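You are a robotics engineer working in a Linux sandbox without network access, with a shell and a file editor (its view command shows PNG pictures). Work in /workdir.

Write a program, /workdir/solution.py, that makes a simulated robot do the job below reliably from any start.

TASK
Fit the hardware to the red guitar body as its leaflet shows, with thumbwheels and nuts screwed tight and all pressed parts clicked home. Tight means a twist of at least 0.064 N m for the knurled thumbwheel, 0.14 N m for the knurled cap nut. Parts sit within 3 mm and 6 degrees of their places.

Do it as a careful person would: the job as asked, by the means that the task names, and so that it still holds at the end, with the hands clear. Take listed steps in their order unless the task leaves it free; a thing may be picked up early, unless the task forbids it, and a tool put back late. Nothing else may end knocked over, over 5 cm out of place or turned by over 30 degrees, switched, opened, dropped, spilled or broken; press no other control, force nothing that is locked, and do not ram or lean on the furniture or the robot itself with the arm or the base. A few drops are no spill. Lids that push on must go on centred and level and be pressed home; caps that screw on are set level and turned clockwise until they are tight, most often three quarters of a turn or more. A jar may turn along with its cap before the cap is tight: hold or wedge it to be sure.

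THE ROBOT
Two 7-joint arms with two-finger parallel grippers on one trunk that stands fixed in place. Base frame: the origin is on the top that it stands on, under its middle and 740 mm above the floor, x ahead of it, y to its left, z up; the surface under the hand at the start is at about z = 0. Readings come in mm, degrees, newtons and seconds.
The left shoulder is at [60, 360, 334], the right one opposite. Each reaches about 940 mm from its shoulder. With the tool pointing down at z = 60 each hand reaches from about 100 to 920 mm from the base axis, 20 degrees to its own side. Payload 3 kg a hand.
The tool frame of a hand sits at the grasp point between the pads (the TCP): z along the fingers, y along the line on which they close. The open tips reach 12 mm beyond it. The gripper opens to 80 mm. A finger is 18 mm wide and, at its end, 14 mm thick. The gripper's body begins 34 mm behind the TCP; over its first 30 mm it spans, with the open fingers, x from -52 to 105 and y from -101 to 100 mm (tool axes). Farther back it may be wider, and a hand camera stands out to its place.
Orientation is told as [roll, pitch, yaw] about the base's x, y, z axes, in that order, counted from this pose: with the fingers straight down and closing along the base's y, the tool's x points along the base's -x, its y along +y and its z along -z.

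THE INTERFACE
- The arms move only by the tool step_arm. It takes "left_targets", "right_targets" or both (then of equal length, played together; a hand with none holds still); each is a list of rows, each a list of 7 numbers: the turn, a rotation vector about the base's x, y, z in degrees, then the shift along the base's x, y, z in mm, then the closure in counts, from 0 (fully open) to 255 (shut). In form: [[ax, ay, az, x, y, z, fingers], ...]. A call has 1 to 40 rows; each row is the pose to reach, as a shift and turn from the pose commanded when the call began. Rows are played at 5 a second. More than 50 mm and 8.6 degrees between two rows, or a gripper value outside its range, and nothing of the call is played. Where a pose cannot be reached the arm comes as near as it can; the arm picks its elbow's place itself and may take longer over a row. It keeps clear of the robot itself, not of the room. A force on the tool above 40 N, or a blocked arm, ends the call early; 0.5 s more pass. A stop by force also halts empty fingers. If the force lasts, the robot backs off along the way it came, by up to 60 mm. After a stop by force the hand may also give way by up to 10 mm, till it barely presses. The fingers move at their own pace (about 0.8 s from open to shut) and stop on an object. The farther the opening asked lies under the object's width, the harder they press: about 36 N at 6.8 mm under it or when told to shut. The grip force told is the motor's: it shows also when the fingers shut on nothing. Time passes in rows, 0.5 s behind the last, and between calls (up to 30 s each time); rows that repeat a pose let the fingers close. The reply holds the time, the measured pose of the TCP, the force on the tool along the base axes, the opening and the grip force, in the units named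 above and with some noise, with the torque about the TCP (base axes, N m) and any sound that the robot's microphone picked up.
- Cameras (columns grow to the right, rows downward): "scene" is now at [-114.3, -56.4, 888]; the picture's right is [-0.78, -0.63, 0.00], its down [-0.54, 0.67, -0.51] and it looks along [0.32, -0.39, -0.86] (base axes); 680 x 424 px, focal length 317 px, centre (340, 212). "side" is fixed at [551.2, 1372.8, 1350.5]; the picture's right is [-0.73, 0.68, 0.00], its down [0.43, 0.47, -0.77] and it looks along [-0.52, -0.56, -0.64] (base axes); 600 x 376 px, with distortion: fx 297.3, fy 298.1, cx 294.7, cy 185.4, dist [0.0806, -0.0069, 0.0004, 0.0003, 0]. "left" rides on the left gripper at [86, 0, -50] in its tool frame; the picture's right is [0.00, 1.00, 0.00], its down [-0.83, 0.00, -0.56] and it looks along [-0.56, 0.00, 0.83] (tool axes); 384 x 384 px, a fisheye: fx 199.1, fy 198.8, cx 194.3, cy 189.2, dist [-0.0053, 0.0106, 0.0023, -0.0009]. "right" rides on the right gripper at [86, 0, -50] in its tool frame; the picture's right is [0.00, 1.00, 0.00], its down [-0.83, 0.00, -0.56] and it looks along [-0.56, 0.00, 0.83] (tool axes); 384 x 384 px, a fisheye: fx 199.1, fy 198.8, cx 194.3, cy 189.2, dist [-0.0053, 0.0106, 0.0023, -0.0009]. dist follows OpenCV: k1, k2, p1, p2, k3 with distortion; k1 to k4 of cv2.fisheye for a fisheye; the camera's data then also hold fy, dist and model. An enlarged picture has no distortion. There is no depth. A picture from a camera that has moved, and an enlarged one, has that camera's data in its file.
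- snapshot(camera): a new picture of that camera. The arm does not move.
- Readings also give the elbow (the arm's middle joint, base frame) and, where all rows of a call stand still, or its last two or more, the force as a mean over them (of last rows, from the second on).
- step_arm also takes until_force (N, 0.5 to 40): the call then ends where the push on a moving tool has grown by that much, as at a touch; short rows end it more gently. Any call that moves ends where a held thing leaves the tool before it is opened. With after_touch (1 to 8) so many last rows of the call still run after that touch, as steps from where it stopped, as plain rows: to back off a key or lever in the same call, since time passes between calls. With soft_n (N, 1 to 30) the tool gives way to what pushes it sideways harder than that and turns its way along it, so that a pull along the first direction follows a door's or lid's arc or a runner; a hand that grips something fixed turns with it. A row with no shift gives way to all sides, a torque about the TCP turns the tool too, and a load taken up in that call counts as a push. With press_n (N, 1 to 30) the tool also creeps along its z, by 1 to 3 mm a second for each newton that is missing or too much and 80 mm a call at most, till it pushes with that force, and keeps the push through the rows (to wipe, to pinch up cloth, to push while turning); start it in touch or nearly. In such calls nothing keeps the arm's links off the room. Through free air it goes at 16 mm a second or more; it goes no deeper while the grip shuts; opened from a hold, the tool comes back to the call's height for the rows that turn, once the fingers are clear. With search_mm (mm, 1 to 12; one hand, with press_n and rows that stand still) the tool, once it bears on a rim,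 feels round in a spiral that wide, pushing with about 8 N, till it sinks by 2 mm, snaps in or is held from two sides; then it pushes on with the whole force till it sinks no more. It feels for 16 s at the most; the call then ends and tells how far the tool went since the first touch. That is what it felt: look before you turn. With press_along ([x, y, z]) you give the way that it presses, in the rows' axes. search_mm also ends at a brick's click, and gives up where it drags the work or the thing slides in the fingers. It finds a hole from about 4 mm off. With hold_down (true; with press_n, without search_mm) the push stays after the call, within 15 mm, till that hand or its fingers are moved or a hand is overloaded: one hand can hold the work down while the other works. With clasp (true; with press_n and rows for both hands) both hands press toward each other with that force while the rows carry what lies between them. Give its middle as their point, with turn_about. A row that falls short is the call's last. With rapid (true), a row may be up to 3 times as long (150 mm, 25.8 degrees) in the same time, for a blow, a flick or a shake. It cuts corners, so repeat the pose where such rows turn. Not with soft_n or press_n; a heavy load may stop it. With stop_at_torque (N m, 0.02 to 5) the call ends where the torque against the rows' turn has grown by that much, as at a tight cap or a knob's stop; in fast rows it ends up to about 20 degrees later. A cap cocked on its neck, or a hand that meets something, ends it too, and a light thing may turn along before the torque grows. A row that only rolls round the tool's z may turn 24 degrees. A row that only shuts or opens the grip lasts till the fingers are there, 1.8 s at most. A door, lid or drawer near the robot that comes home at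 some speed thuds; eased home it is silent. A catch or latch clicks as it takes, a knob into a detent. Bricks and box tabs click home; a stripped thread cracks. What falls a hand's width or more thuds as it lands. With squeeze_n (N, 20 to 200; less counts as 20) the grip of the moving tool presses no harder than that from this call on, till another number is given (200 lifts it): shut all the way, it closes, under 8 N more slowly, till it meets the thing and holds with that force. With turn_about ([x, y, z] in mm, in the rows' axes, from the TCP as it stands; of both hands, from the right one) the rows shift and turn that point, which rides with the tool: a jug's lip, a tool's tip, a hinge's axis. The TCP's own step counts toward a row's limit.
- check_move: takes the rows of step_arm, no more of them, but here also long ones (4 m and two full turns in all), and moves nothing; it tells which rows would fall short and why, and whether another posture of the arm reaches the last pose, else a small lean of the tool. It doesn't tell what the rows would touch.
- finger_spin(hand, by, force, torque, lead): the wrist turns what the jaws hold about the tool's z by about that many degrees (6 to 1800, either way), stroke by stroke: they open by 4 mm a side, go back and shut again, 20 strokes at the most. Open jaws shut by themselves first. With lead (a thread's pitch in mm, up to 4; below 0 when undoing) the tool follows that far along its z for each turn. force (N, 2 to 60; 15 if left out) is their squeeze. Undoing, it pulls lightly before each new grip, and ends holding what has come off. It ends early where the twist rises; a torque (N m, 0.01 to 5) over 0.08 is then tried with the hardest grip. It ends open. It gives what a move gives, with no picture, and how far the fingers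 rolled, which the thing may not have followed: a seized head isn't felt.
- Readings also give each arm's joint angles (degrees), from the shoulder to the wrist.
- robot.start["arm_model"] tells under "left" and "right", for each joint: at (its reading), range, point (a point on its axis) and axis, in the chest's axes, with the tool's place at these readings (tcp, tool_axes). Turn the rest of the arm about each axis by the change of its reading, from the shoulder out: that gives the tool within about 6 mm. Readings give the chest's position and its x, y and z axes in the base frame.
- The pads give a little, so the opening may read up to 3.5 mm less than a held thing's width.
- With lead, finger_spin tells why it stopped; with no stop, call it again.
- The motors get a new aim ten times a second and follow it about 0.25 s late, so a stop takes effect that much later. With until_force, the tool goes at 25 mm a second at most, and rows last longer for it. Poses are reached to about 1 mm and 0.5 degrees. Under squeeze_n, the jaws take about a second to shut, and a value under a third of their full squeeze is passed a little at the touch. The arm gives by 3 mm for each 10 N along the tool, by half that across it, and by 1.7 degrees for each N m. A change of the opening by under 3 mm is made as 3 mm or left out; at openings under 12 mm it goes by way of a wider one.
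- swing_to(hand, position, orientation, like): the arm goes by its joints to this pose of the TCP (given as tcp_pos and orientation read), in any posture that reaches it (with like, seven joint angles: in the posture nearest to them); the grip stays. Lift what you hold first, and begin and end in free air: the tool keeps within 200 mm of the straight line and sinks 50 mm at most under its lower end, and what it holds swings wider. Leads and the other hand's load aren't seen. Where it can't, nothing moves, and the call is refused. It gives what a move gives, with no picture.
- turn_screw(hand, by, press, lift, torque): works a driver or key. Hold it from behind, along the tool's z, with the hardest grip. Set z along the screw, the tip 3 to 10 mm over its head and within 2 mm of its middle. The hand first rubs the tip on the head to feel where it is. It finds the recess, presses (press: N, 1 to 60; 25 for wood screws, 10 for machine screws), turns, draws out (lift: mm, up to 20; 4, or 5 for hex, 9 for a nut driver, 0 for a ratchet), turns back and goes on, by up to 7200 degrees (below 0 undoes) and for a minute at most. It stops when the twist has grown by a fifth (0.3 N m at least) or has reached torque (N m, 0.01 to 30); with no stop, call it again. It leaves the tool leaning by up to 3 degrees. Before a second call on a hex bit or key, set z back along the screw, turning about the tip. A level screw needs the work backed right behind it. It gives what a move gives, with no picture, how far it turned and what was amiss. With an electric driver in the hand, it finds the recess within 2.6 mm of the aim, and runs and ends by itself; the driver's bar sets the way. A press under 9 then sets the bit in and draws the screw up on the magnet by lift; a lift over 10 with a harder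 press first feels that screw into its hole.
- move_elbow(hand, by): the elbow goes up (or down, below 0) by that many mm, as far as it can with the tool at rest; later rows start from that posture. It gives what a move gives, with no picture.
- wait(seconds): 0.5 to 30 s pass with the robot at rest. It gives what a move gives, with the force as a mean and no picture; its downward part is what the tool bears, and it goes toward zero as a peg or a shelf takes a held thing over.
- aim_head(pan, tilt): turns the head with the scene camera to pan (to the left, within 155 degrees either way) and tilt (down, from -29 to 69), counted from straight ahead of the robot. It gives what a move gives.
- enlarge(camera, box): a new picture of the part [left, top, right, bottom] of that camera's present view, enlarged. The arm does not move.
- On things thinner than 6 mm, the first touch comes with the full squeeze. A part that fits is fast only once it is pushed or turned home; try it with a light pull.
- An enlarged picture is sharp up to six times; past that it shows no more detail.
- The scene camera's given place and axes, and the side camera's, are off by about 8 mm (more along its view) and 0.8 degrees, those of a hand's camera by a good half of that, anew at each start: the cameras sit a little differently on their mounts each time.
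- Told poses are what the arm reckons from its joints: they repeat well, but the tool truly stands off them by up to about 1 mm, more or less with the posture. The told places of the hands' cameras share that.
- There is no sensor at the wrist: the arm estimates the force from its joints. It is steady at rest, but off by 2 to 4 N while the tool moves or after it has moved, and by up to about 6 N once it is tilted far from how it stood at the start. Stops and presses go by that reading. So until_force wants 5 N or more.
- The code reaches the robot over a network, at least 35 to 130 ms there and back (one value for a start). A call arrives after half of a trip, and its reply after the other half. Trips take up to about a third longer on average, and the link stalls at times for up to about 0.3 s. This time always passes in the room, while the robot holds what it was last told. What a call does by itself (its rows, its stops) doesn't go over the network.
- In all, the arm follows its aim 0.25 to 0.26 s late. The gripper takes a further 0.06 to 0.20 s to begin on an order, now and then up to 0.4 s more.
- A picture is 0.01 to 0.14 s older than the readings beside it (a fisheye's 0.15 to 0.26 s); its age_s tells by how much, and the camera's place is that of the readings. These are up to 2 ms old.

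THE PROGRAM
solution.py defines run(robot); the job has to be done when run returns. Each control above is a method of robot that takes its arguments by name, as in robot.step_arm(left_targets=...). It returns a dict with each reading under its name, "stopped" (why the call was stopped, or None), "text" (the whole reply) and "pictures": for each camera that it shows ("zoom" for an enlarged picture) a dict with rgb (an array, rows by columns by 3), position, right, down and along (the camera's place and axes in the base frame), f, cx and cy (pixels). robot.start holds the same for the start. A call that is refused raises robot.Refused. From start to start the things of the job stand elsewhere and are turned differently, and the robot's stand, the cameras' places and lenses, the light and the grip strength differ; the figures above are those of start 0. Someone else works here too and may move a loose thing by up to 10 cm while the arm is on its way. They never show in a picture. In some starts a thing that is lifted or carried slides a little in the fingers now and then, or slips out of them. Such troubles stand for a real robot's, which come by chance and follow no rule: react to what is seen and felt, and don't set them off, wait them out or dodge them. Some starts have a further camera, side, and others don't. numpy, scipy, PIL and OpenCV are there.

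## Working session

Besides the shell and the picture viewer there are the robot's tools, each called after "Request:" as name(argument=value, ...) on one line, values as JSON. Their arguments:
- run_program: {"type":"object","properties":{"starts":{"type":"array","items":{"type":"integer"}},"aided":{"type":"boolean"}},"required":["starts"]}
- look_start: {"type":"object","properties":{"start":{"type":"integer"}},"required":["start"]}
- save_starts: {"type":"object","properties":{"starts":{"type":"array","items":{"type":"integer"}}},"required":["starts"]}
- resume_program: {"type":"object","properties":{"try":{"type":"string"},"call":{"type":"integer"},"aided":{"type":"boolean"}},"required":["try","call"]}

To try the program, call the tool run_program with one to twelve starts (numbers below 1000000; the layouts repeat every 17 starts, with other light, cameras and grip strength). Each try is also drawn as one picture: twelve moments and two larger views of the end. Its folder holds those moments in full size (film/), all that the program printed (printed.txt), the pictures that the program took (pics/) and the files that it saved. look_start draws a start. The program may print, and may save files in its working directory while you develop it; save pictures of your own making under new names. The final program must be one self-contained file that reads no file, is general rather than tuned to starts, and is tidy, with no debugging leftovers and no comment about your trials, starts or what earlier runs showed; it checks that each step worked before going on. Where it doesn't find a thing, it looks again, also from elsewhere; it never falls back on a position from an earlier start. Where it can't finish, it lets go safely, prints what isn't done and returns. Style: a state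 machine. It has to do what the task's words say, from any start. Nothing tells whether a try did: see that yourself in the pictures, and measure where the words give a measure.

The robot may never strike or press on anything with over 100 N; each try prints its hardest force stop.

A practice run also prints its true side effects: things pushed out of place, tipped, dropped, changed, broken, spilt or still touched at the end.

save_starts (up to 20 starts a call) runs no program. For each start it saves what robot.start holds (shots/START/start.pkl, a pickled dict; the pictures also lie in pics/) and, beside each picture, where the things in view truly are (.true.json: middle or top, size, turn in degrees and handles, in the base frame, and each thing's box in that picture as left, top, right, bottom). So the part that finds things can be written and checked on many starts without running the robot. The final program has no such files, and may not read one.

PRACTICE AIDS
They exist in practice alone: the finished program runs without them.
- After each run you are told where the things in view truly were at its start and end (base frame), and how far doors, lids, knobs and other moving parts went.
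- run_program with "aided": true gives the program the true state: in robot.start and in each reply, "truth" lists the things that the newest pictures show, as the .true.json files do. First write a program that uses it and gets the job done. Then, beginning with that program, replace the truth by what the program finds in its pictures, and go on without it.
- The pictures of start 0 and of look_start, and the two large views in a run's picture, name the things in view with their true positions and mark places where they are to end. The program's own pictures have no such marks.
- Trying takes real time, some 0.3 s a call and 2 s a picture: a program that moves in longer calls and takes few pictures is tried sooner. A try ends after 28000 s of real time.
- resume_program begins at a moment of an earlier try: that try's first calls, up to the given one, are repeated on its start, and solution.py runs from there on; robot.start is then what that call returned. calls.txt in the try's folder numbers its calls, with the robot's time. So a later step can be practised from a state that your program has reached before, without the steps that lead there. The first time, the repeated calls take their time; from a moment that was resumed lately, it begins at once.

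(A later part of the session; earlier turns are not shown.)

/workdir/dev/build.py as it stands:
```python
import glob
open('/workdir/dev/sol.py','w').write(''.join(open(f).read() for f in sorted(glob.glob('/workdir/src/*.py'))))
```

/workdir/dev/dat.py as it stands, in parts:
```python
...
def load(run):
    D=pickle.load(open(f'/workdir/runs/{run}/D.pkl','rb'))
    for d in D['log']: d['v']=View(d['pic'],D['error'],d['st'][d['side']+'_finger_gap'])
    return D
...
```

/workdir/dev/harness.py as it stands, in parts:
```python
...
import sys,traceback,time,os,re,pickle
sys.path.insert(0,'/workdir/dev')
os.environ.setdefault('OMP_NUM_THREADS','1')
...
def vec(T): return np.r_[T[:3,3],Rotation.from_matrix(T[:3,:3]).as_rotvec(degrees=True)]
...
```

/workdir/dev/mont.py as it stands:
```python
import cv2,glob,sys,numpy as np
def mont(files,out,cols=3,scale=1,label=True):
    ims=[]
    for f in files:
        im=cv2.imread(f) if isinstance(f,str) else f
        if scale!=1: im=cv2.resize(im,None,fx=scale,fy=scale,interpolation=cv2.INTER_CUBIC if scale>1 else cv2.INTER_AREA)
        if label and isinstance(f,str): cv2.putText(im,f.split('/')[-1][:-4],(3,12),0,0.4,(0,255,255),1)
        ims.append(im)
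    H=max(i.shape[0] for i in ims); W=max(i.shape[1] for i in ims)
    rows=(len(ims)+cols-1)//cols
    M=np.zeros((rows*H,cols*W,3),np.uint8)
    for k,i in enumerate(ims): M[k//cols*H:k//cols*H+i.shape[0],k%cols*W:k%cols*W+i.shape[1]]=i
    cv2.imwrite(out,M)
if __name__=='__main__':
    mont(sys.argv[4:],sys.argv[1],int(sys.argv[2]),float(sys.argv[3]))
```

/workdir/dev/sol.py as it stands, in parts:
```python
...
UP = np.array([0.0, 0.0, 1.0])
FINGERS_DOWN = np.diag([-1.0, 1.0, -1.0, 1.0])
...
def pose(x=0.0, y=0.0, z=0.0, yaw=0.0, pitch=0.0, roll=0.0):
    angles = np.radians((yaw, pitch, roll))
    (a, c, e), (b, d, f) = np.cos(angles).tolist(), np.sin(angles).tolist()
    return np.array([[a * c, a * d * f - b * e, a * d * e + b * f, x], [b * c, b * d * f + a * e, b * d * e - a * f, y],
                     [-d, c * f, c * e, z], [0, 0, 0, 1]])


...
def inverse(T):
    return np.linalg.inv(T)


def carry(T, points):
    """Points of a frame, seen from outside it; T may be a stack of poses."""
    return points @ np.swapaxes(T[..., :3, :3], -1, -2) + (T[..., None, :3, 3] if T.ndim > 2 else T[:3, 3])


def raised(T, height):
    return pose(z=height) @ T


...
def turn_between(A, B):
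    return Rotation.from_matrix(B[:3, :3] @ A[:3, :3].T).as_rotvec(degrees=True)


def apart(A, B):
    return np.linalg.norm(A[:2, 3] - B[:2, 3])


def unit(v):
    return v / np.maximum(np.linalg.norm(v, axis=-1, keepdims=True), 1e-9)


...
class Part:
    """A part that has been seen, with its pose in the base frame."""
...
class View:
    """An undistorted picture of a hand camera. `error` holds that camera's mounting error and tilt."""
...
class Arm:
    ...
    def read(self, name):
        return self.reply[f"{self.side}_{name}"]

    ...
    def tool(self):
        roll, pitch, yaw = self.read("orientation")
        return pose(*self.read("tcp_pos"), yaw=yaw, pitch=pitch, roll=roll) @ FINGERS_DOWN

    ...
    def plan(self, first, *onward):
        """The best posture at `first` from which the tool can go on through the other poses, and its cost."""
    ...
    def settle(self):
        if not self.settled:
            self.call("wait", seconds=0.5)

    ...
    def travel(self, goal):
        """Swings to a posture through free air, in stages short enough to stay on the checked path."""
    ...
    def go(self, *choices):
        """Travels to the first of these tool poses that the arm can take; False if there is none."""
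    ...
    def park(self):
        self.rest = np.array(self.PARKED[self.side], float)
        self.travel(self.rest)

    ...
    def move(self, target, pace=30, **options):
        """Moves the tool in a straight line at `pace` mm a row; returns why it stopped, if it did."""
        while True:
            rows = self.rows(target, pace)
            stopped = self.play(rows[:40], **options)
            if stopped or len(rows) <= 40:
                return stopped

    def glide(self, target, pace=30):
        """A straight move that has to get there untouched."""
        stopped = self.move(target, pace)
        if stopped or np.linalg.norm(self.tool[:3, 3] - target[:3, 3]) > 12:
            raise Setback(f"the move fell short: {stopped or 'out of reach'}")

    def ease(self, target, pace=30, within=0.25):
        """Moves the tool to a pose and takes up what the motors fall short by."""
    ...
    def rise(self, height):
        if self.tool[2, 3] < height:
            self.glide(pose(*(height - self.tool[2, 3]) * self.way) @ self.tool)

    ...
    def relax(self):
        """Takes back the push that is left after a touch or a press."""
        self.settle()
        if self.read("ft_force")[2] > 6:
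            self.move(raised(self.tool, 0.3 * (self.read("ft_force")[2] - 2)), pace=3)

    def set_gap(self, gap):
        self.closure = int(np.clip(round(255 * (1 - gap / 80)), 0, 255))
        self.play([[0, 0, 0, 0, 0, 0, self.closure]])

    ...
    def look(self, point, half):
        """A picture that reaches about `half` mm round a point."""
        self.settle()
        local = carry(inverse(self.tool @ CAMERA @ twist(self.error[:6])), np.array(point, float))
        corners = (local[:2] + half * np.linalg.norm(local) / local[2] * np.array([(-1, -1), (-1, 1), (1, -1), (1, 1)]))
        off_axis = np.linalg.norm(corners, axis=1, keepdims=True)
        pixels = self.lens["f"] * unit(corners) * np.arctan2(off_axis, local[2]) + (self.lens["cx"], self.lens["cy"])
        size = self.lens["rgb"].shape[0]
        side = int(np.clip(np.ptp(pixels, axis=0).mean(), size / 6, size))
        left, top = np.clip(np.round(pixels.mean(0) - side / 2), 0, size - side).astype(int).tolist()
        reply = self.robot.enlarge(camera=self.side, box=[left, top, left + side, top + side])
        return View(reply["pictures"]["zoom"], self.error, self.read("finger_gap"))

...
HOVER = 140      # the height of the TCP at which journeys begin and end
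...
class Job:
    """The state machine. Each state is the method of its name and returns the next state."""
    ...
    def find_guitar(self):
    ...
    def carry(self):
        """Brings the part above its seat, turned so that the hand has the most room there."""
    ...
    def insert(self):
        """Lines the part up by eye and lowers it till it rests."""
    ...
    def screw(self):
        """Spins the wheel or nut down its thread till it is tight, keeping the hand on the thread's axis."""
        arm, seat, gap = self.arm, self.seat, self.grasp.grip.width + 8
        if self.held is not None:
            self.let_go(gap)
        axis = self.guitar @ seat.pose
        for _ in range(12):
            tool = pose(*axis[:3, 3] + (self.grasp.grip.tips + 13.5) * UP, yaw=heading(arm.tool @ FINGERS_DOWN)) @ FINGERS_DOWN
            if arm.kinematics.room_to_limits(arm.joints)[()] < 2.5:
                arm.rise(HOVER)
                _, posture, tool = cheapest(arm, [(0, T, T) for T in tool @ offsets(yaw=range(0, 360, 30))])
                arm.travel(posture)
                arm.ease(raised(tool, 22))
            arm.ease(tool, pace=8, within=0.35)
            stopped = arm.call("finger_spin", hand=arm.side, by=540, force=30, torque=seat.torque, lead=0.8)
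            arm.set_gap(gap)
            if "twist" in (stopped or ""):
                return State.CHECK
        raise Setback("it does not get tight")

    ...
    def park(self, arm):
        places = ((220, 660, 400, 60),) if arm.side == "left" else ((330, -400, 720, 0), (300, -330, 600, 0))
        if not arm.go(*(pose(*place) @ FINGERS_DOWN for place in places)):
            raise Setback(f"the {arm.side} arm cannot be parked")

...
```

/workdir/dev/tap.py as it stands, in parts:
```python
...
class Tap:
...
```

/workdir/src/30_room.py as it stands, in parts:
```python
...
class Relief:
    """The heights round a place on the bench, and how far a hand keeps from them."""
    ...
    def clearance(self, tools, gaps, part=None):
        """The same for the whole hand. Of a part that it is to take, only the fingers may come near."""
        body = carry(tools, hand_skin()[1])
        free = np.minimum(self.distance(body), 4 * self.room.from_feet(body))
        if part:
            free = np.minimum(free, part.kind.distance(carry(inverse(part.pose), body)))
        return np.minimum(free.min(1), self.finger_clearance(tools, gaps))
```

View /workdir/pics/m.png

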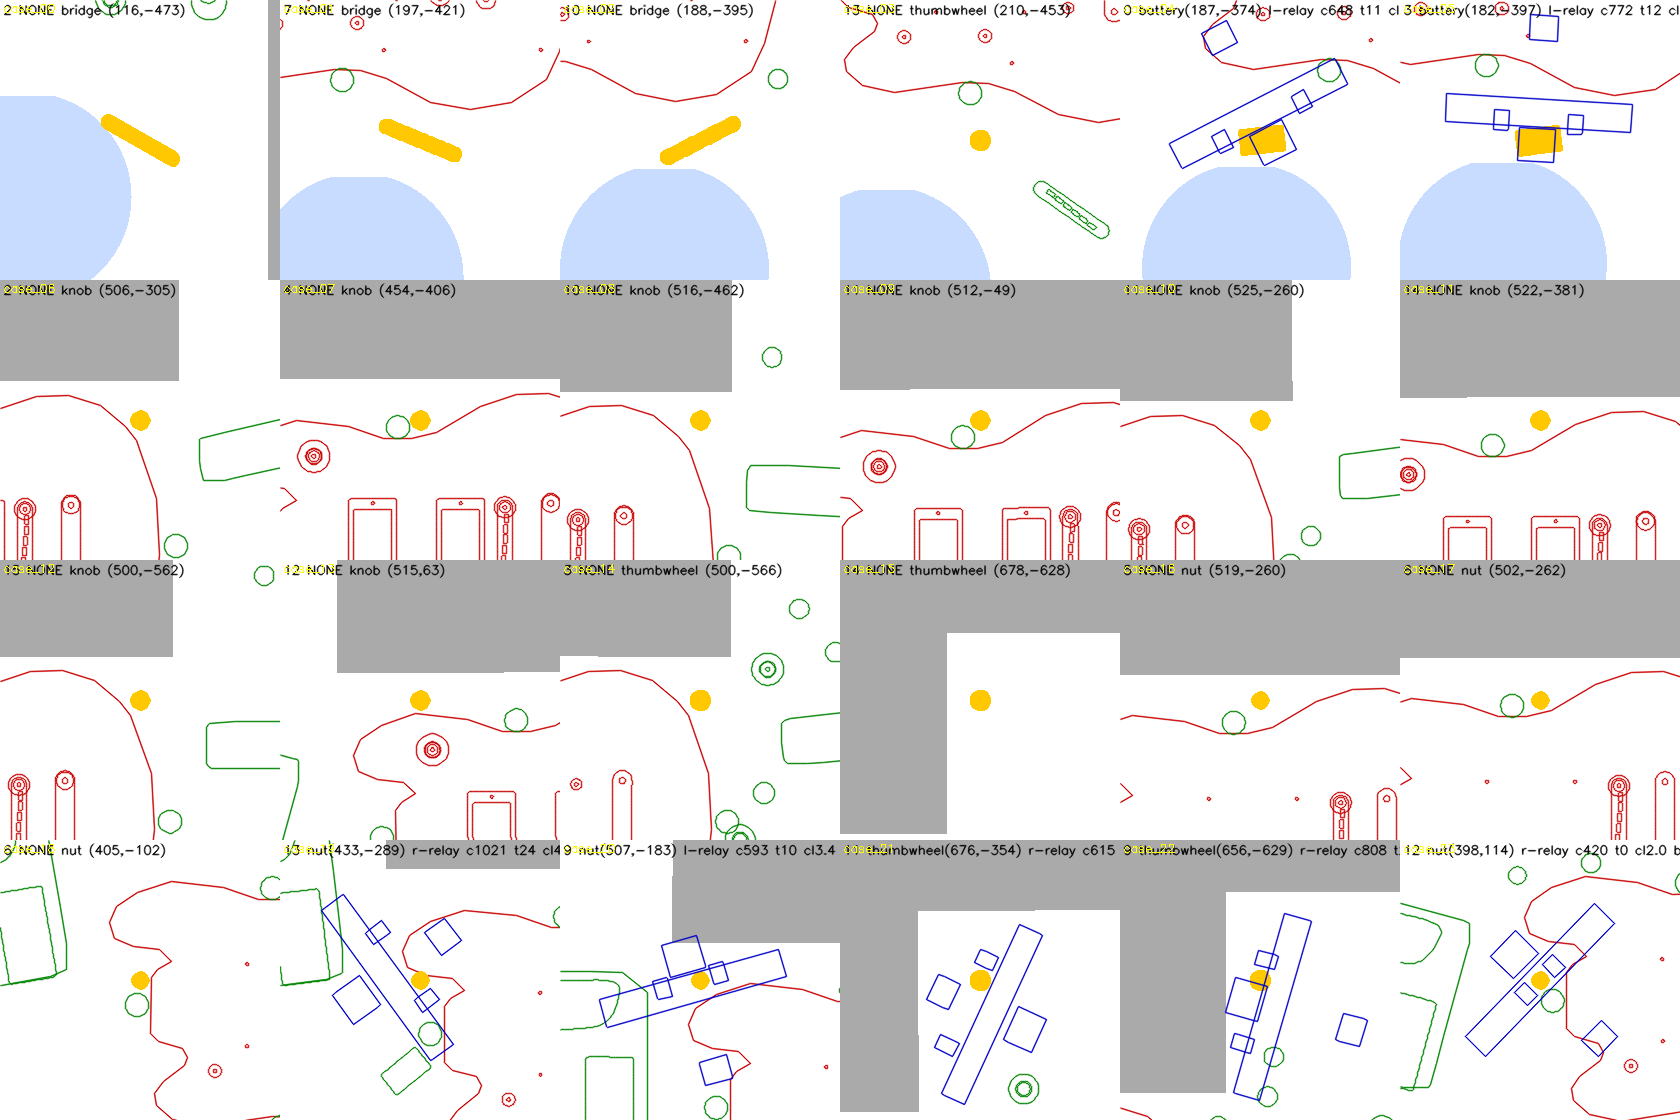

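```bash
cd /workdir && cat > solution.py <<'E'
import sys; sys.path.insert(0,'/workdir/dev')
from harness import *
def run(robot):
    tap=Tap(robot,False); job=Job(tap); R,L=job.arms; room=job.room
    R.rest=R.joints; L.park(); job.find_guitar(); G=room.guitar; G0=raised(G,-50); R.set_gap(0); print(vec(G))
    raw=pickle.load(open('/workdir/dev/rooms/14.raw','rb')); K={k.name:k for k in vars(sol).values() if isinstance(k,Kind)}
    room.clutter=raw['clutter']; room.parts=[Part(K[k],T,s) for k,T,s in raw['parts']]
    def probe(name,tip,yaw,pitch,d,roll=0):
      try:
        # yaw 0: camera toward -x; pitch>0 leans toward the camera; backs off along d till the model is 5 clear
        T=G0@pose(*tip,yaw=yaw,pitch=-pitch,roll=roll)@pose(z=12)@FINGERS_DOWN; d=G[:3,:3]@unit(np.array(d,float)); rel=Relief(room,T[:3,3])
        Ts=np.array([pose(*d*s)@T for s in np.arange(-40,40,0.25)]); c=rel.clearance(Ts,0); ok=np.flatnonzero(c>4)
        k0=ok[0] if len(ok) else c.argmax(); k1=k0+np.argmax(c[k0:]<=0); T1=Ts[k1]; T0=Ts[max(k1-20,k0)]
        H=raised(T0,max(HOVER-T0[2,3],30))
        if apart(R.tool,T0)>60 or np.linalg.norm(turn_between(R.tool,T0))>30:
            R.rise(HOVER); q,_=R.plan(H,T0)
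            if q is None: print(name,'no plan'); return
            R.travel(q)
        else:
            R.rise(max(T0[2,3],64)); R.glide(raised(T0,max(0,64-T0[2,3])))
        s=R.move(T0,pace=8,until_force=12); R.ease(T0,within=0.4)
        s=R.move(pose(*d*9)@T1,pace=1,until_force=7); R.settle(); E=R.tool
        print(name,'tip',carry(inverse(G0)@E,12*UP).round(1),'beyond model %.1f'%((E-T1)[:3,3]@d),'F',R.read('ft_force'),'' if s else 'NO TOUCH'); R.glide(T0)
      except Exception as e: print(name,repr(e)[:200]); R.rise(HOVER)
    probe('sheet100',(180,0,110),0,35,(1,0,0)); probe('sheet170',(220,30,170),0,35,(1,0,0))
    for yaw in(0,15,-15,30,60): probe('block yaw%d'%yaw,(130,0,85),yaw,0,(1,0,0))
    probe('block p12',(160,0,85),0,12,(1,0,0))
    probe('stand front',(155,100,42),0,15,(1,0,0))
    for z in(48,45,38): probe('edge110 z%d'%z,(130,110,z),0,0,(-1,0,0))
    for y,yaw in((140,0),(165,0),(190,15),(88,-10),(35,12),(5,28),(-135,-45)): probe('edge%d'%y,(135,y,42),yaw,8 if abs(yaw)<20 else 0,pose(yaw=yaw)[:3,0]*-1)
    probe('pegtop',(125,63,35),0,0,(0,0,-1)); probe('peg x',(140,63,30),0,12,(-1,0,0))
    for z in(47,40,25,10): probe('tail z%d'%z,(75,-178,z),-70,0,pose(yaw=-70)[:3,0]*-1)
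    probe('wall',(355,-320,100),0,45,(1,0,0)); probe('stand side',(215,-207,35),90,35,(0,1,0)); probe('sheet side',(203,-198,120),90,45,(0,1,0))
    probe('base top',(290,-185,60),90,50,(0,0,-1))
    R.rise(HOVER)
    for (x,y),zs in(((284,-605),(16.5,15,13.5)),((313,15),(13.8,12.5,11))):
        p=min(room.parts,key=lambda p:np.hypot(p.pose[0,3]-x,p.pose[1,3]-y)); T=pose(*p.pose[:2,3],12)@FINGERS_DOWN
        R.go(raised(T,128)); R.set_gap(30); out=[]
        for z in zs:
            R.ease(raised(T,z),within=0.2); R.set_gap(0); R.settle(); out.append((round(R.tool[2,3]-12,1),R.read('finger_gap'))); R.set_gap(30)
        print(p.kind.name,out); R.rise(HOVER)
E
python3 dev/build.py
```

```text
(no output)
```

Request:
run_program(starts=[14])

```text
start 14: the program ran to its end; ended at 471 s after 378 calls; force stops 5, the hardest at 52 N; side effects: none; picture: runs/031_start14/film.png
truly, at the start (base frame, mm): gold pickup middle [165.0, -236.0, 10.0], turned -48.0 degrees; black pickup middle [191.0, -56.0, 10.0], turned 169.0 degrees; preamp battery middle [254.0, -17.0, 9.0], turned 95.0 degrees; guitar bridge middle [158.0, -463.0, 8.0], turned -23.0 degrees; gold tailpiece middle [117.0, -577.0, 7.0], turned 156.0 degrees; cream pickup ring middle [407.0, -16.0, 18.0], turned -97.0 degrees; cream pickup ring middle [397.0, -100.0, 18.0], turned -97.0 degrees; white pickguard middle [497.0, -67.0, 16.0], turned -97.0 degrees; four-pot control panel middle [229.0, -766.0, 15.0], turned 163.0 degrees; black control knob middle [522.0, -382.0, 9.0], turned 37.0 degrees; black control knob middle [284.0, -605.0, 9.0], turned -29.0 degrees; black control knob middle [214.0, -679.0, 9.0], turned 126.0 degrees; toggle switch middle [438.0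, -783.0, 19.0], turned -113.0 degrees; gold output jack middle [469.0, -644.0, 13.0], turned -167.0 degrees; knurled thumbwheel middle [212.0, -572.0, 4.0], turned -37.0 degrees; knurled cap nut middle [312.0, 15.0, 8.0], turned 38.0 degrees
truly, at the end (base frame, mm): gold pickup middle [165.0, -236.0, 10.0], turned -48.0 degrees; black pickup middle [191.0, -56.0, 10.0], turned 169.0 degrees; preamp battery middle [254.0, -17.0, 9.0], turned 95.0 degrees; guitar bridge middle [158.0, -463.0, 8.0], turned -23.0 degrees; cream pickup ring middle [407.0, -16.0, 18.0], turned -97.0 degrees; cream pickup ring middle [397.0, -100.0, 18.0], turned -97.0 degrees; white pickguard middle [497.0, -67.0, 16.0], turned -97.0 degrees; four-pot control panel middle [229.0, -766.0, 15.0], turned 163.0 degrees; black control knob middle [522.0, -382.0, 9.0], turned 37.0 degrees; black control knob middle [666.0, -782.0, 9.0], turned 64.0 degrees; toggle switch middle [438.0, -783.0, 19.0], turned -113.0 degrees; gold output jack middle [469.0, -644.0, 13.0], turned -167.0 degrees; knurled cap nut middle [313.0, 15.0, 8.0], turned 46.0 degrees; knurled cap nut middle [309.0, -163.0, 8.0], turned -175.0 degrees; short silver pole piece middle [303.0, 134.0, 16.0], turned -90.0 degrees; long gold pole piece middle [343.0, 134.0, 17.0], turned -90.0 degrees
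 [172.4  -0.   85.2] beyond model 9.1 F [-0.6, 0.6, -0.4] NO TOUCH
block yaw15 tip [169.1   0.7  85. ] beyond model 8.6 F [-1.5, -1.2, -0.4] NO TOUCH
block yaw-15 tip [169.7  -0.3  84.6] beyond model 9.2 F [0.2, 0.3, -1.6] NO TOUCH
block yaw30 tip [153.4   0.3  84.7] beyond model 9.2 F [0.3, -1.7, -2.9] NO TOUCH
block yaw60 tip [122.9   0.   84.9] beyond model 8.7 F [0.0, -0.7, -0.2] NO TOUCH
block p12 tip [183.8   0.5  84.7] beyond model 9.0 F [-0.9, -0.9, -2.1] NO TOUCH
stand front tip [156.5 100.2  41.6] beyond model -0.1 F [0.0, -0.1, -1.8] 
edge110 z48 tip [127.2 110.2  47.7] beyond model 1.6 F [1.0, 0.8, -1.8] 
edge110 z45 tip [127.  109.8  45. ] beyond model 1.8 F [0.7, -0.3, -1.6] 
edge110 z38 tip [127.1 109.7  37.3] beyond model 1.7 F [0.7, -1.7, -1.9] 
edge140 tip [132.5 139.6  41.3] beyond model 0.2 F [0.9, -1.9, 0.2] 
edge165 tip [132.2 165.4  42.2] beyond model 1.0 F [0.6, -0.9, 0.5] 
edge190 tip [125.5 187.5  41.9] beyond model 1.6 F [0.6, -0.1, -0.7] 
edge88 tip [121.5  90.3  41.8] beyond model 1.6 F [0.8, -0.7, -0.6] 
edge35 tip [121.9  32.2  41.9] beyond model 1.2 F [1.0, -1.2, -0.1] 
edge5 Setback('the move fell short: stopped in row 1 (right hand): the force on the tool passed its limit at 52 N (the readings are from after the stop); the commanded pose is now the measured one')
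edge-135 Setback('the move fell short: stopped in row 1 (right hand): the force on the tool passed its limit at 42 N (the readings are from after the stop); the commanded pose is now the measured one')
pegtop tip [125.   62.5  28.3] beyond model 6.7 F [0.6, -0.4, -0.9] 
peg x tip [135.5  62.5  30. ] beyond model 3.3 F [-0.5, -1.0, 0.0] 
tail z47 tip [  74.8 -176.6   47.4] beyond model 0.1 F [-0.8, -0.9, -0.6] 
tail z40 tip [  74.  -176.9   40.4] beyond model 0.1 F [0.3, -1.6, -0.9] 
tail z25 tip [  74.5 -177.    25. ] beyond model 0.1 F [-0.6, -1.4, -1.1] 
tail z10 Setback('the move fell short: stopped in row 2 (right hand): the force on the tool passed its limit at 47 N (the readings are from after the stop); the commanded pose is now the measured one')
wall tip [ 363.4 -320.1   99.9] beyond model 3.6 F [-0.1, -0.8, -0.1] 
stand side tip [ 215.  -205.8   34.6] beyond model -0.6 F [-0.9, 0.4, -2.2] 
sheet side tip [ 202.9 -186.9  121.4] beyond model 8.4 F [-2.2, -1.2, 2.0] NO TOUCH
base top no plan
knob [(np.float64(18.3), 0.0), (np.float64(15.1), 17.0), (np.float64(13.3), 18.0)]
cap nut [(np.float64(14.8), 0.0), (np.float64(15.1), 0.0), (np.float64(10.3), 16.8)]
```

```bash
cd /workdir && head -6 runs/031_start14/printed.txt | cut -c1-200; grep -n "passed its limit" -B2 runs/031_start14/tap.txt | sed 's/ q\[[^]]*\]//' | cut -c1-230; tail -42 runs/031_start14/tap.txt | sed 's/ q\[[^]]*\]//' | cut -c1-170 | head -24
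```

```text
[ 379.94 -396.78   50.      0.      0.      0.1 ]
sheet100 tip [201.4   0.3 111.2] beyond model 8.8 F [-1.4, -0.8, 1.8] NO TOUCH
sheet170 tip [235.7  30.2 170.6] beyond model 8.4 F [0.7, -1.6, -1.2] NO TOUCH
block yaw0 tip [172.4  -0.   85.2] beyond model 9.1 F [-0.6, 0.6, -0.4] NO TOUCH
block yaw15 tip [169.1   0.7  85. ] beyond model 8.6 F [-1.5, -1.2, -0.4] NO TOUCH
block yaw-15 tip [169.7  -0.3  84.6] beyond model 9.2 F [0.2, 0.3, -1.6] NO TOUCH
203-203 261s step_arm right=1x[0.0, 0.0, 0.0, 0.0, 0.0, 10.2, 255.0] -> [505.9, -363.4, 64.1] F[0.7, -1.6, -0.2] gap0.0 
204-204 262s step_arm right=3x[-2.7, 7.7, 15.9, 3.3, -31.2, -0.1, 255.0] -> [509.3, -394.7, 63.5] F[0.0, -0.9, -1.3] gap0.0 
205:205 263s step_arm right=2x[0.1, -0.4, 0.1, -0.1, 0.1, -9.5, 255.0] until_force=12 -> [509.2, -394.5, 62.3] F[0.3, -0.7, 0.1] gap0.0 stopped in row 2: the force on the tool passed its limit at 40 N (the readings are from after 
--
207-207 265s step_arm right=1x[0.2, -0.4, 0.3, -0.0, -0.2, -8.3, 255.0] -> [509.2, -394.5, 62.3] F[-7.3, 0.1, 22.5] gap0.2 
208-208 266s wait seconds=0.5 -> [509.3, -394.5, 62.3] F[-7.7, -0.6, 23.0] gap0.2 
209:209 267s step_arm right=1x[0.2, -0.2, -0.1, -0.1, -0.1, -8.3, 255.0] -> [509.6, -394.5, 62.2] F[-0.4, -1.3, 2.8] gap0.0 stopped in row 1: the force on the tool passed its limit at 52 N (the readings are from after the stop)
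--
216-216 278s step_arm right=1x[-0.0, 0.4, 0.0, -0.1, 0.9, -8.2, 255.0] -> [504.8, -521.9, 62.1] F[-6.7, -3.0, 18.7] gap0.2 
217-217 279s wait seconds=0.5 -> [504.8, -521.9, 62.1] F[-6.5, -2.8, 18.4] gap0.2 
218:218 280s step_arm right=1x[-0.1, 0.1, -0.1, -0.2, 0.9, -8.1, 255.0] -> [504.9, -521.6, 62.1] F[1.4, 0.8, 3.8] gap0.0 stopped in row 1: the force on the tool passed its limit at 42 N (the readings are from after the stop)
--
263-263 340s step_arm right=6x[0.0, 0.0, 0.0, -0.8, 0.6, -41.4, 255.0] until_force=12 -> [454.4, -569.6, 62.1] F[1.1, -0.8, 1.0] gap0.0 stopped in row 2: the force on the tool changed by as much as was asked
264-264 341s wait seconds=0.5 -> [454.3, -569.8, 62.1] F[0.7, -1.1, 0.4] gap0.0 
265:265 342s step_arm right=2x[0.0, 0.0, 0.0, -0.9, 0.3, -40.1, 255.0] -> [454.8, -569.9, 62.3] F[0.9, -1.1, 0.7] gap0.0 stopped in row 2: the force on the tool passed its limit at 47 N (the readings are from after the stop)
--
313-313 405s wait seconds=0.5 -> [283.9, -606.1, 28.4] F[-1.1, 0.7, -1.8] gap30.0 
314-314 406s step_arm right=1x[-0.3, -0.3, -0.4, 0.1, 0.9, 0.1, 159.0] -> [283.6, -604.5, 28.5] F[-0.2, 0.4, -1.9] gap30.0 
315:315 407s step_arm right=1x[0, 0, 0, 0, 0, 0, 255] -> [284.0, -604.4, 30.3] F[-0.3, 0.2, -1.1] gap0.0 stopped in row 1: the force on the tool passed its limit at 40 N (the readings are from after the stop)
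337 428s step_arm right=1x[0, 0, 0, 0, 0, 0, 255] -> [283.5, -605.9, 25.3] F[-0.6, -1.2, -1.5] gap18.0 
338 429s wait seconds=0.5 -> [283.5, -605.9, 25.3] F[-0.4, -1.3, -1.6] gap18.0 
339 430s step_arm right=1x[0, 0, 0, 0, 0, 0, 159] -> [283.5, -605.9, 25.3] F[-0.5, -1.3, -1.8] gap30.0 
340 431s step_arm right=4x[0.0, 0.0, 0.0, 0.0, 0.0, 114.7, 159.0] -> [283.2, -604.8, 140.2] F[0.1, 0.3, -2.0] gap30.0 
341 433s swing_to like=[-14.3, -4.0, 17.9, 157.6, -4.0, 27.0, 6.8] -> [450.1, -340.8, 138.7] F[-0.1, -1.2, -2.1] gap30.0 
342 435s swing_to like=[17.3, 5.5, 37.8, 146.6, -6.9, 29.2, 61.0] -> [313.1, 15.6, 140.9] F[-0.9, -1.1, -1.2] gap30.0 
343 436s wait seconds=0.5 -> [313.5, 15.2, 140.8] F[-1.0, -1.0, -1.2] gap30.0 
344 437s step_arm right=1x[0, 0, 0, 0, 0, 0, 159] -> [313.5, 15.2, 140.8] F[-1.0, -1.0, -1.3] gap30.0 
345 438s wait seconds=0.5 -> [313.5, 15.2, 140.8] F[-1.0, -1.0, -1.2] gap30.0 
346 439s step_arm right=4x[0.0, 0.2, 0.1, -0.4, -0.0, -115.0, 159.0] -> [312.5, 15.3, 25.2] F[-0.1, 1.1, -0.6] gap30.0 
347 440s wait seconds=0.5 -> [312.5, 15.2, 25.1] F[0.0, 1.4, -0.7] gap30.0 
348 441s step_arm right=1x[0.0, 0.2, 0.1, 0.6, -0.0, 0.7, 159.0] -> [312.8, 15.1, 26.1] F[0.7, 1.3, -2.3] gap30.0 
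349 442s wait seconds=0.5 -> [312.8, 15.0, 26.0] F[0.6, 1.4, -2.3] gap30.0 
350 443s step_arm right=1x[0.1, -0.5, 0.1, 0.3, 0.2, -0.2, 159.0] -> [313.8, 14.8, 25.9] F[0.8, 0.3, -1.2] gap30.0 
351 444s wait seconds=0.5 -> [313.7, 15.0, 26.0] F[0.9, 0.3, -1.2] gap30.0 
352 445s step_arm right=1x[-0.0, 0.2, -0.4, -0.6, 0.2, -0.2, 159.0] -> [312.6, 15.7, 25.9] F[0.7, 0.2, -2.7] gap30.0 
353 446s step_arm right=1x[0, 0, 0, 0, 0, 0, 255] -> [313.0, 15.9, 26.8] F[0.1, 0.0, 2.5] gap0.0 
354 447s wait seconds=0.5 -> [313.0, 15.9, 26.8] F[0.0, 0.1, 2.5] gap0.0 
355 448s step_arm right=1x[0, 0, 0, 0, 0, 0, 159] -> [312.8, 15.8, 26.8] F[0.2, 0.8, -1.7] gap30.0 
356 449s wait seconds=0.5 -> [312.8, 15.8, 26.9] F[0.3, 0.9, -1.6] gap30.0 
357 450s step_arm right=1x[-0.3, -0.2, 0.1, 0.3, -0.6, -2.4, 159.0] -> [313.7, 15.3, 23.1] F[1.0, -0.9, -2.0] gap30.0 
358 451s wait seconds=0.5 -> [313.5, 15.4, 23.2] F[1.0, -0.9, -2.1] gap30.0 
359 452s step_arm right=1x[0.0, 0.2, 0.1, -0.4, -0.2, 1.3, 159.0] -> [312.8, 14.2, 24.3] F[1.2, -1.1, -2.4] gap30.0 
360 453s wait seconds=0.5 -> [312.8, 14.3, 24.2] F[1.2, -1.2, -2.4] gap30.0 
```

```bash
cd /workdir && cat dev/dat.py && cat > dev/t18.py <<'E'
import sys; sys.path.insert(0,'/workdir/dev')
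from sol import *
import pickle
from PIL import Image
D=pickle.load(open('runs/029_start14/D.pkl','rb')); G=raised(D['G'],-50)
for k,e in enumerate([e for e in D['log'] if e['tag']=='L']):
    v=View(e['pic'],D['error'],80); print(k,carry(inverse(G),v.eye).round(1),v.rgb.shape,v.f)
    cv2.imwrite('pics/l%d.png'%k,cv2.resize((255*(v.rgb/255.)**0.6).astype(np.uint8)[...,::-1],None,fx=2,fy=2,interpolation=cv2.INTER_CUBIC))
E
python3 dev/t18.py; python3 dev/mont.py pics/m.png 2 1.0 pics/l0.png pics/l1.png pics/l2.png
```

```text
import sys,pickle,glob; sys.path.insert(0,'/workdir/dev')
from sol import *
from mont import mont
np.set_printoptions(suppress=True,linewidth=200,precision=2)
def load(run):
    D=pickle.load(open(f'/workdir/runs/{run}/D.pkl','rb'))
    for d in D['log']: d['v']=View(d['pic'],D['error'],d['st'][d['side']+'_finger_gap'])
    return D
def bgr(a,g=1): return (255*(np.clip(a,0,255)[...,::-1]/255.)**g).astype(np.uint8).copy()
0 [ 153.5 -191.6  120.5] (384, 384, 3) 89.5
1 [ 150.8 -249.9  145.6] (384, 384, 3) 89.5
2 [149.3 126.  163.6] (384, 384, 3) 89.5
3 [125.9 241.1 140.5] (384, 384, 3) 89.5
```

View /workdir/pics/m.png

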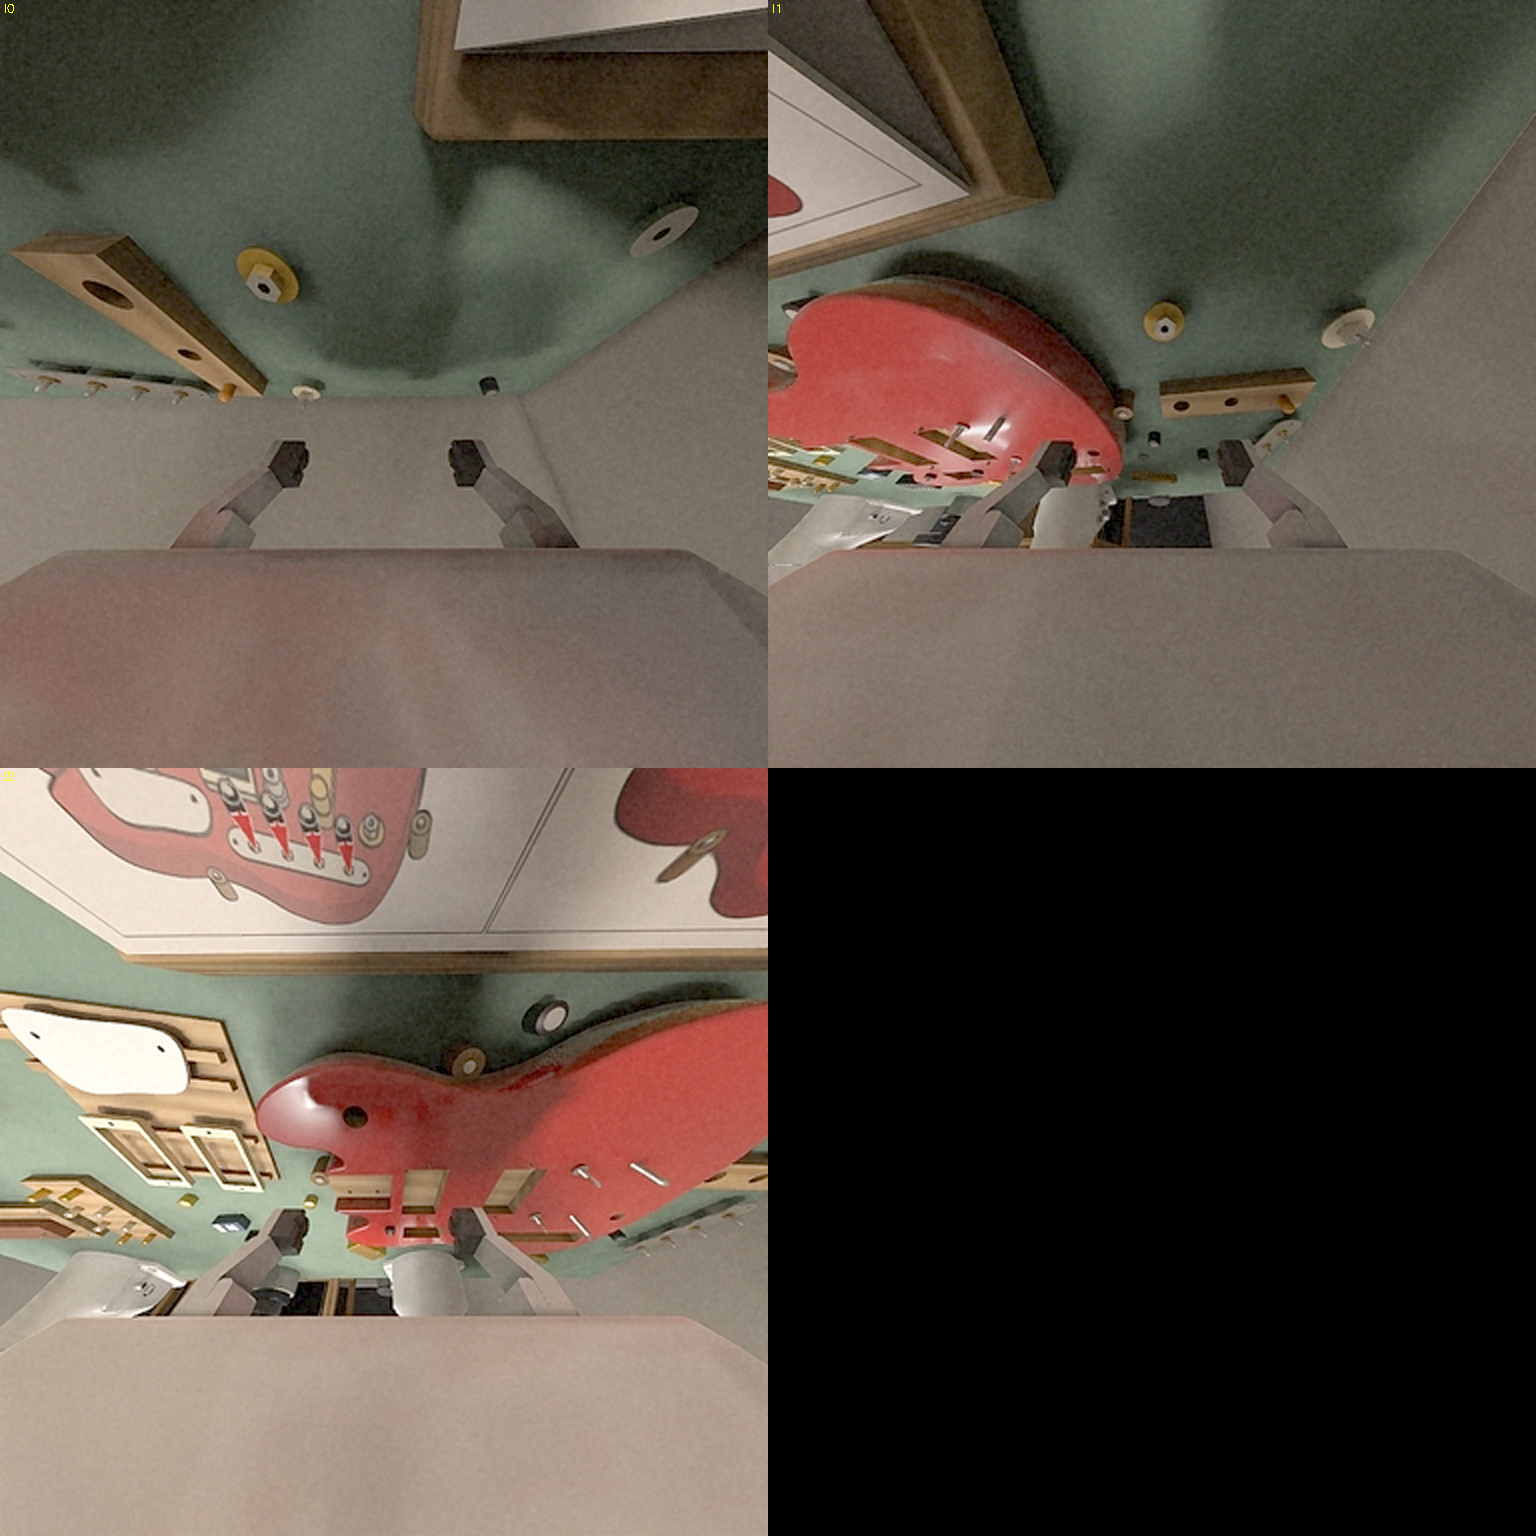

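```bash
cd /workdir && cat >> dev/t18.py <<'E'
V=[View(e['pic'],D['error'],80) for e in D['log'] if e['tag']=='L']
def ray(k,u,v): w=V[k]; d=w.camera[:3,:3]@np.r_[((np.array([u,v])+.5)/2-.5-w.centre)/w.f,1]; return carry(inverse(G),w.eye),unit(G[:3,:3].T@d)
obs=[(0,455,50,'c0'),(1,201,194,'c0'),(0,768,19,'s0'),(1,0,53,'s0'),(0,461,0,'b'),(1,0,262,'b'),(2,118,183,'c1'),(2,0,109,'s1'),(2,768,179,'b')]
def res(p):
    x,z,y0,y1,a=p; u=np.array([np.sin(np.radians(a)),0,np.cos(np.radians(a))]); out=[]
    for k,i,j,t in obs:
        e,d=ray(k,i,j); P=np.array([x,y1 if t[-1]=='1' else y0,z])
        if t[0]=='c': out+=list(np.cross(P-e,d))
        else: out.append(unit(np.cross(d,u if t[0]=='s' else (0,1,0)))@(P-e))
    return out
r=least_squares(res,(165,55,-189,233,30)); print(r.x.round(1),np.round(r.fun,1))
E
python3 dev/t18.py | tail -2
```

```text
[ 165.8   56.8 -188.8  232.4   30.1] [ 0.2  0.1  0.  -0.2  0.1 -0.  -0.2  0.2  0.4  1.6  0.4 -1.  -1.  -0.3
 -0.7]
```

```bash
cd /workdir && python3 dev/mont.py pics/m.png 5 0.7 runs/030_start14/drag?.png
```

```text
(no output)
```

View /workdir/pics/m.png

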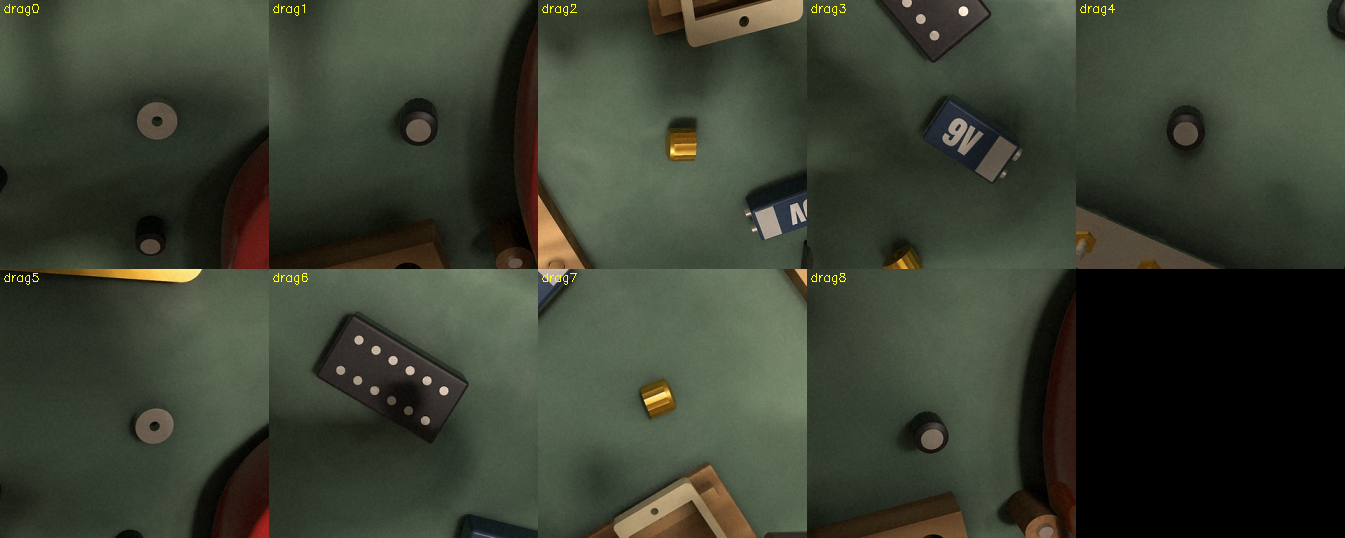

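```bash
cd /workdir; for s in 0 3 5; do echo "== $s"; grep finger_spin runs/023_start$s/tap.txt | sed 's/ q\[[^]]*\]//; s/finger_spin by=540 force=30//; s/lead=0.8//; s/F\[[^]]*\]//' | awk '{print}' | cut -c1-230 | grep -n "" | sed -n '1,60p' | grep -i -E "twist|force|tight|amiss" ; grep -c finger_spin runs/023_start$s/tap.txt; done; grep finger_spin runs/023_start0/tap.txt | head -4 | cut -c1-420; grep -n "left the tool" -B3 -A3 runs/023_start3/tap.txt | sed 's/ q\[[^]]*\]//' | cut -c1-250
```

```text
== 0
3:236 420s  torque=0.1  -> [416.5, -541.0, 67.5]  gap29.6 fingers rolled: 339.0 / strokes: 4 / stopped: the twist at the wrist rose to the torque asked for
6:345 662s  torque=0.1  -> [342.4, -540.7, 69.0]  gap29.6 fingers rolled: 365.0 / strokes: 5 / stopped: the twist at the wrist rose to the torque asked for
11:538 1039s  torque=0.2  -> [421.4, -586.6, 79.7]  gap26.5 fingers rolled: 11.0 / strokes: 2 / stopped: the twist at the wrist rose to the torque asked for
15:650 1303s  torque=0.2  -> [337.3, -586.9, 81.1]  gap16.4 stopped: the force on the tool passed its limit at 49 N (the readings are from after the stop)
16:665 1353s  torque=0.2  -> [338.7, -586.9, 80.3]  gap26.9 fingers rolled: 129.0 / strokes: 4 / stopped: the twist at the wrist rose to the torque asked for
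16
== 3
3:217 373s  torque=0.1  -> [417.4, -441.3, 67.4]  gap29.7 fingers rolled: 356.0 / strokes: 4 / stopped: the twist at the wrist rose to the torque asked for
8:639 1089s  torque=0.2  -> [421.3, -487.1, 79.6]  gap26.3 fingers rolled: 2.0 / strokes: 2 / stopped: the twist at the wrist rose to the torque asked for
10:743 1240s  torque=0.2  -> [339.3, -487.5, 79.4]  gap16.5 stopped: the force on the tool passed its limit at 42 N (the readings are from after the stop)
11:760 1269s  torque=0.2  -> [338.8, -487.5, 80.7]  gap16.2 stopped: the force on the tool passed its limit at 40 N (the readings are from after the stop)
12:780 1292s  torque=0.2  -> [338.8, -486.7, 78.8]  gap16.2 stopped: the force on the tool passed its limit at 40 N (the readings are from after the stop)
15:830 1452s  torque=0.2  -> [339.3, -487.0, 80.9]  gap26.3 fingers rolled: 339.0 / strokes: 5 / stopped: the twist at the wrist rose to the torque asked for
15
== 5
3:246 417s  torque=0.1  -> [417.1, -341.2, 66.3]  gap29.7 fingers rolled: 373.0 / strokes: 4 / stopped: the twist at the wrist rose to the torque asked for
8:688 1142s  torque=0.2  -> [420.7, -386.9, 79.2]  gap27.4 fingers rolled: 22.0 / strokes: 2 / stopped: the twist at the wrist rose to the torque asked for
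8
222 333s finger_spin by=540 force=30 torque=0.1 lead=0.8 -> [416.7, -540.9, 66.8] F[0.7, 0.2, -0.7] gap30.0 q[17, 15, -37, 153, 33, 17, 100] fingers rolled: 540.0 / strokes: 4
231 381s finger_spin by=540 force=30 torque=0.1 lead=0.8 -> [416.7, -540.9, 67.1] F[-0.3, -0.7, 0.7] gap29.6 q[14, 15, -34, 154, 31, 16, 101] fingers rolled: 540.0 / strokes: 4
236 420s finger_spin by=540 force=30 torque=0.1 lead=0.8 -> [416.5, -541.0, 67.5] F[1.0, 0.4, 0.3] gap29.6 q[2, 12, -24, 155, 20, 15, 54] fingers rolled: 339.0 / strokes: 4 / stopped: the twist at the wrist rose to the torque asked for
319 548s finger_spin by=540 force=30 torque=0.1 lead=0.8 -> [342.9, -540.9, 67.6] F[0.3, -0.4, 0.6] gap32.0 q[29, 10, -51, 164, 39, 12, 120] fingers rolled: 540.0 / strokes: 4
566-510 enlarge camera=right box=[159, 232, 223, 296] 
567-511 786s step_arm right=5x[0.0, 0.0, 0.0, 0.0, 0.0, 125.3, 255.0] -> [571.9, 0.7, 140.3] F[-0.8, 0.5, -1.2] gap16.5 
568-== CARRY
569:512 787s swing_to like=[17.9, 5.3, 21.5, 136.2, 4.8, 28.7, -46.3] -> [553.3, 3.0, 157.7] F[0.5, 1.5, 1.1] gap0.0 heard: thud / stopped: the held thing left the tool
570-== RECOVER
571-513 788s wait seconds=0.5 -> [553.7, 1.6, 155.7] F[0.3, 0.1, -0.8] gap0.0 
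572-514 789s step_arm right=1x[0, 0, 0, 0, 0, 0, 177] -> [553.7, 1.7, 155.7] F[0.2, 0.0, -0.8] gap24.1 
--
1130-1024 1696s step_arm right=1x[0, 0, 0, 0, 0, 0, 255] -> [203.6, -205.2, 21.4] F[0.1, 0.7, -1.1] gap69.7 
1131-1025 1697s wait seconds=0.5 -> [203.5, -205.2, 21.4] F[0.0, 0.8, -1.0] gap69.7 
1132-1026 enlarge camera=right box=[115, 170, 267, 322] 
1133:1027 1699s step_arm right=4x[0.0, 0.0, 0.0, 0.0, 0.0, 118.6, 255.0] -> [204.0, -204.6, 129.3] F[0.7, 0.2, -0.1] gap0.0 stopped in row 4: the held thing left the tool
1134-== RECOVER
1135-1028 1700s wait seconds=0.5 -> [203.9, -204.7, 129.3] F[0.7, 0.1, -0.5] gap0.0 
1136-1029 1701s step_arm right=1x[0, 0, 0, 0, 0, 0, 10] -> [203.9, -204.7, 129.2] F[0.7, 0.1, -0.5] gap77.3 
```

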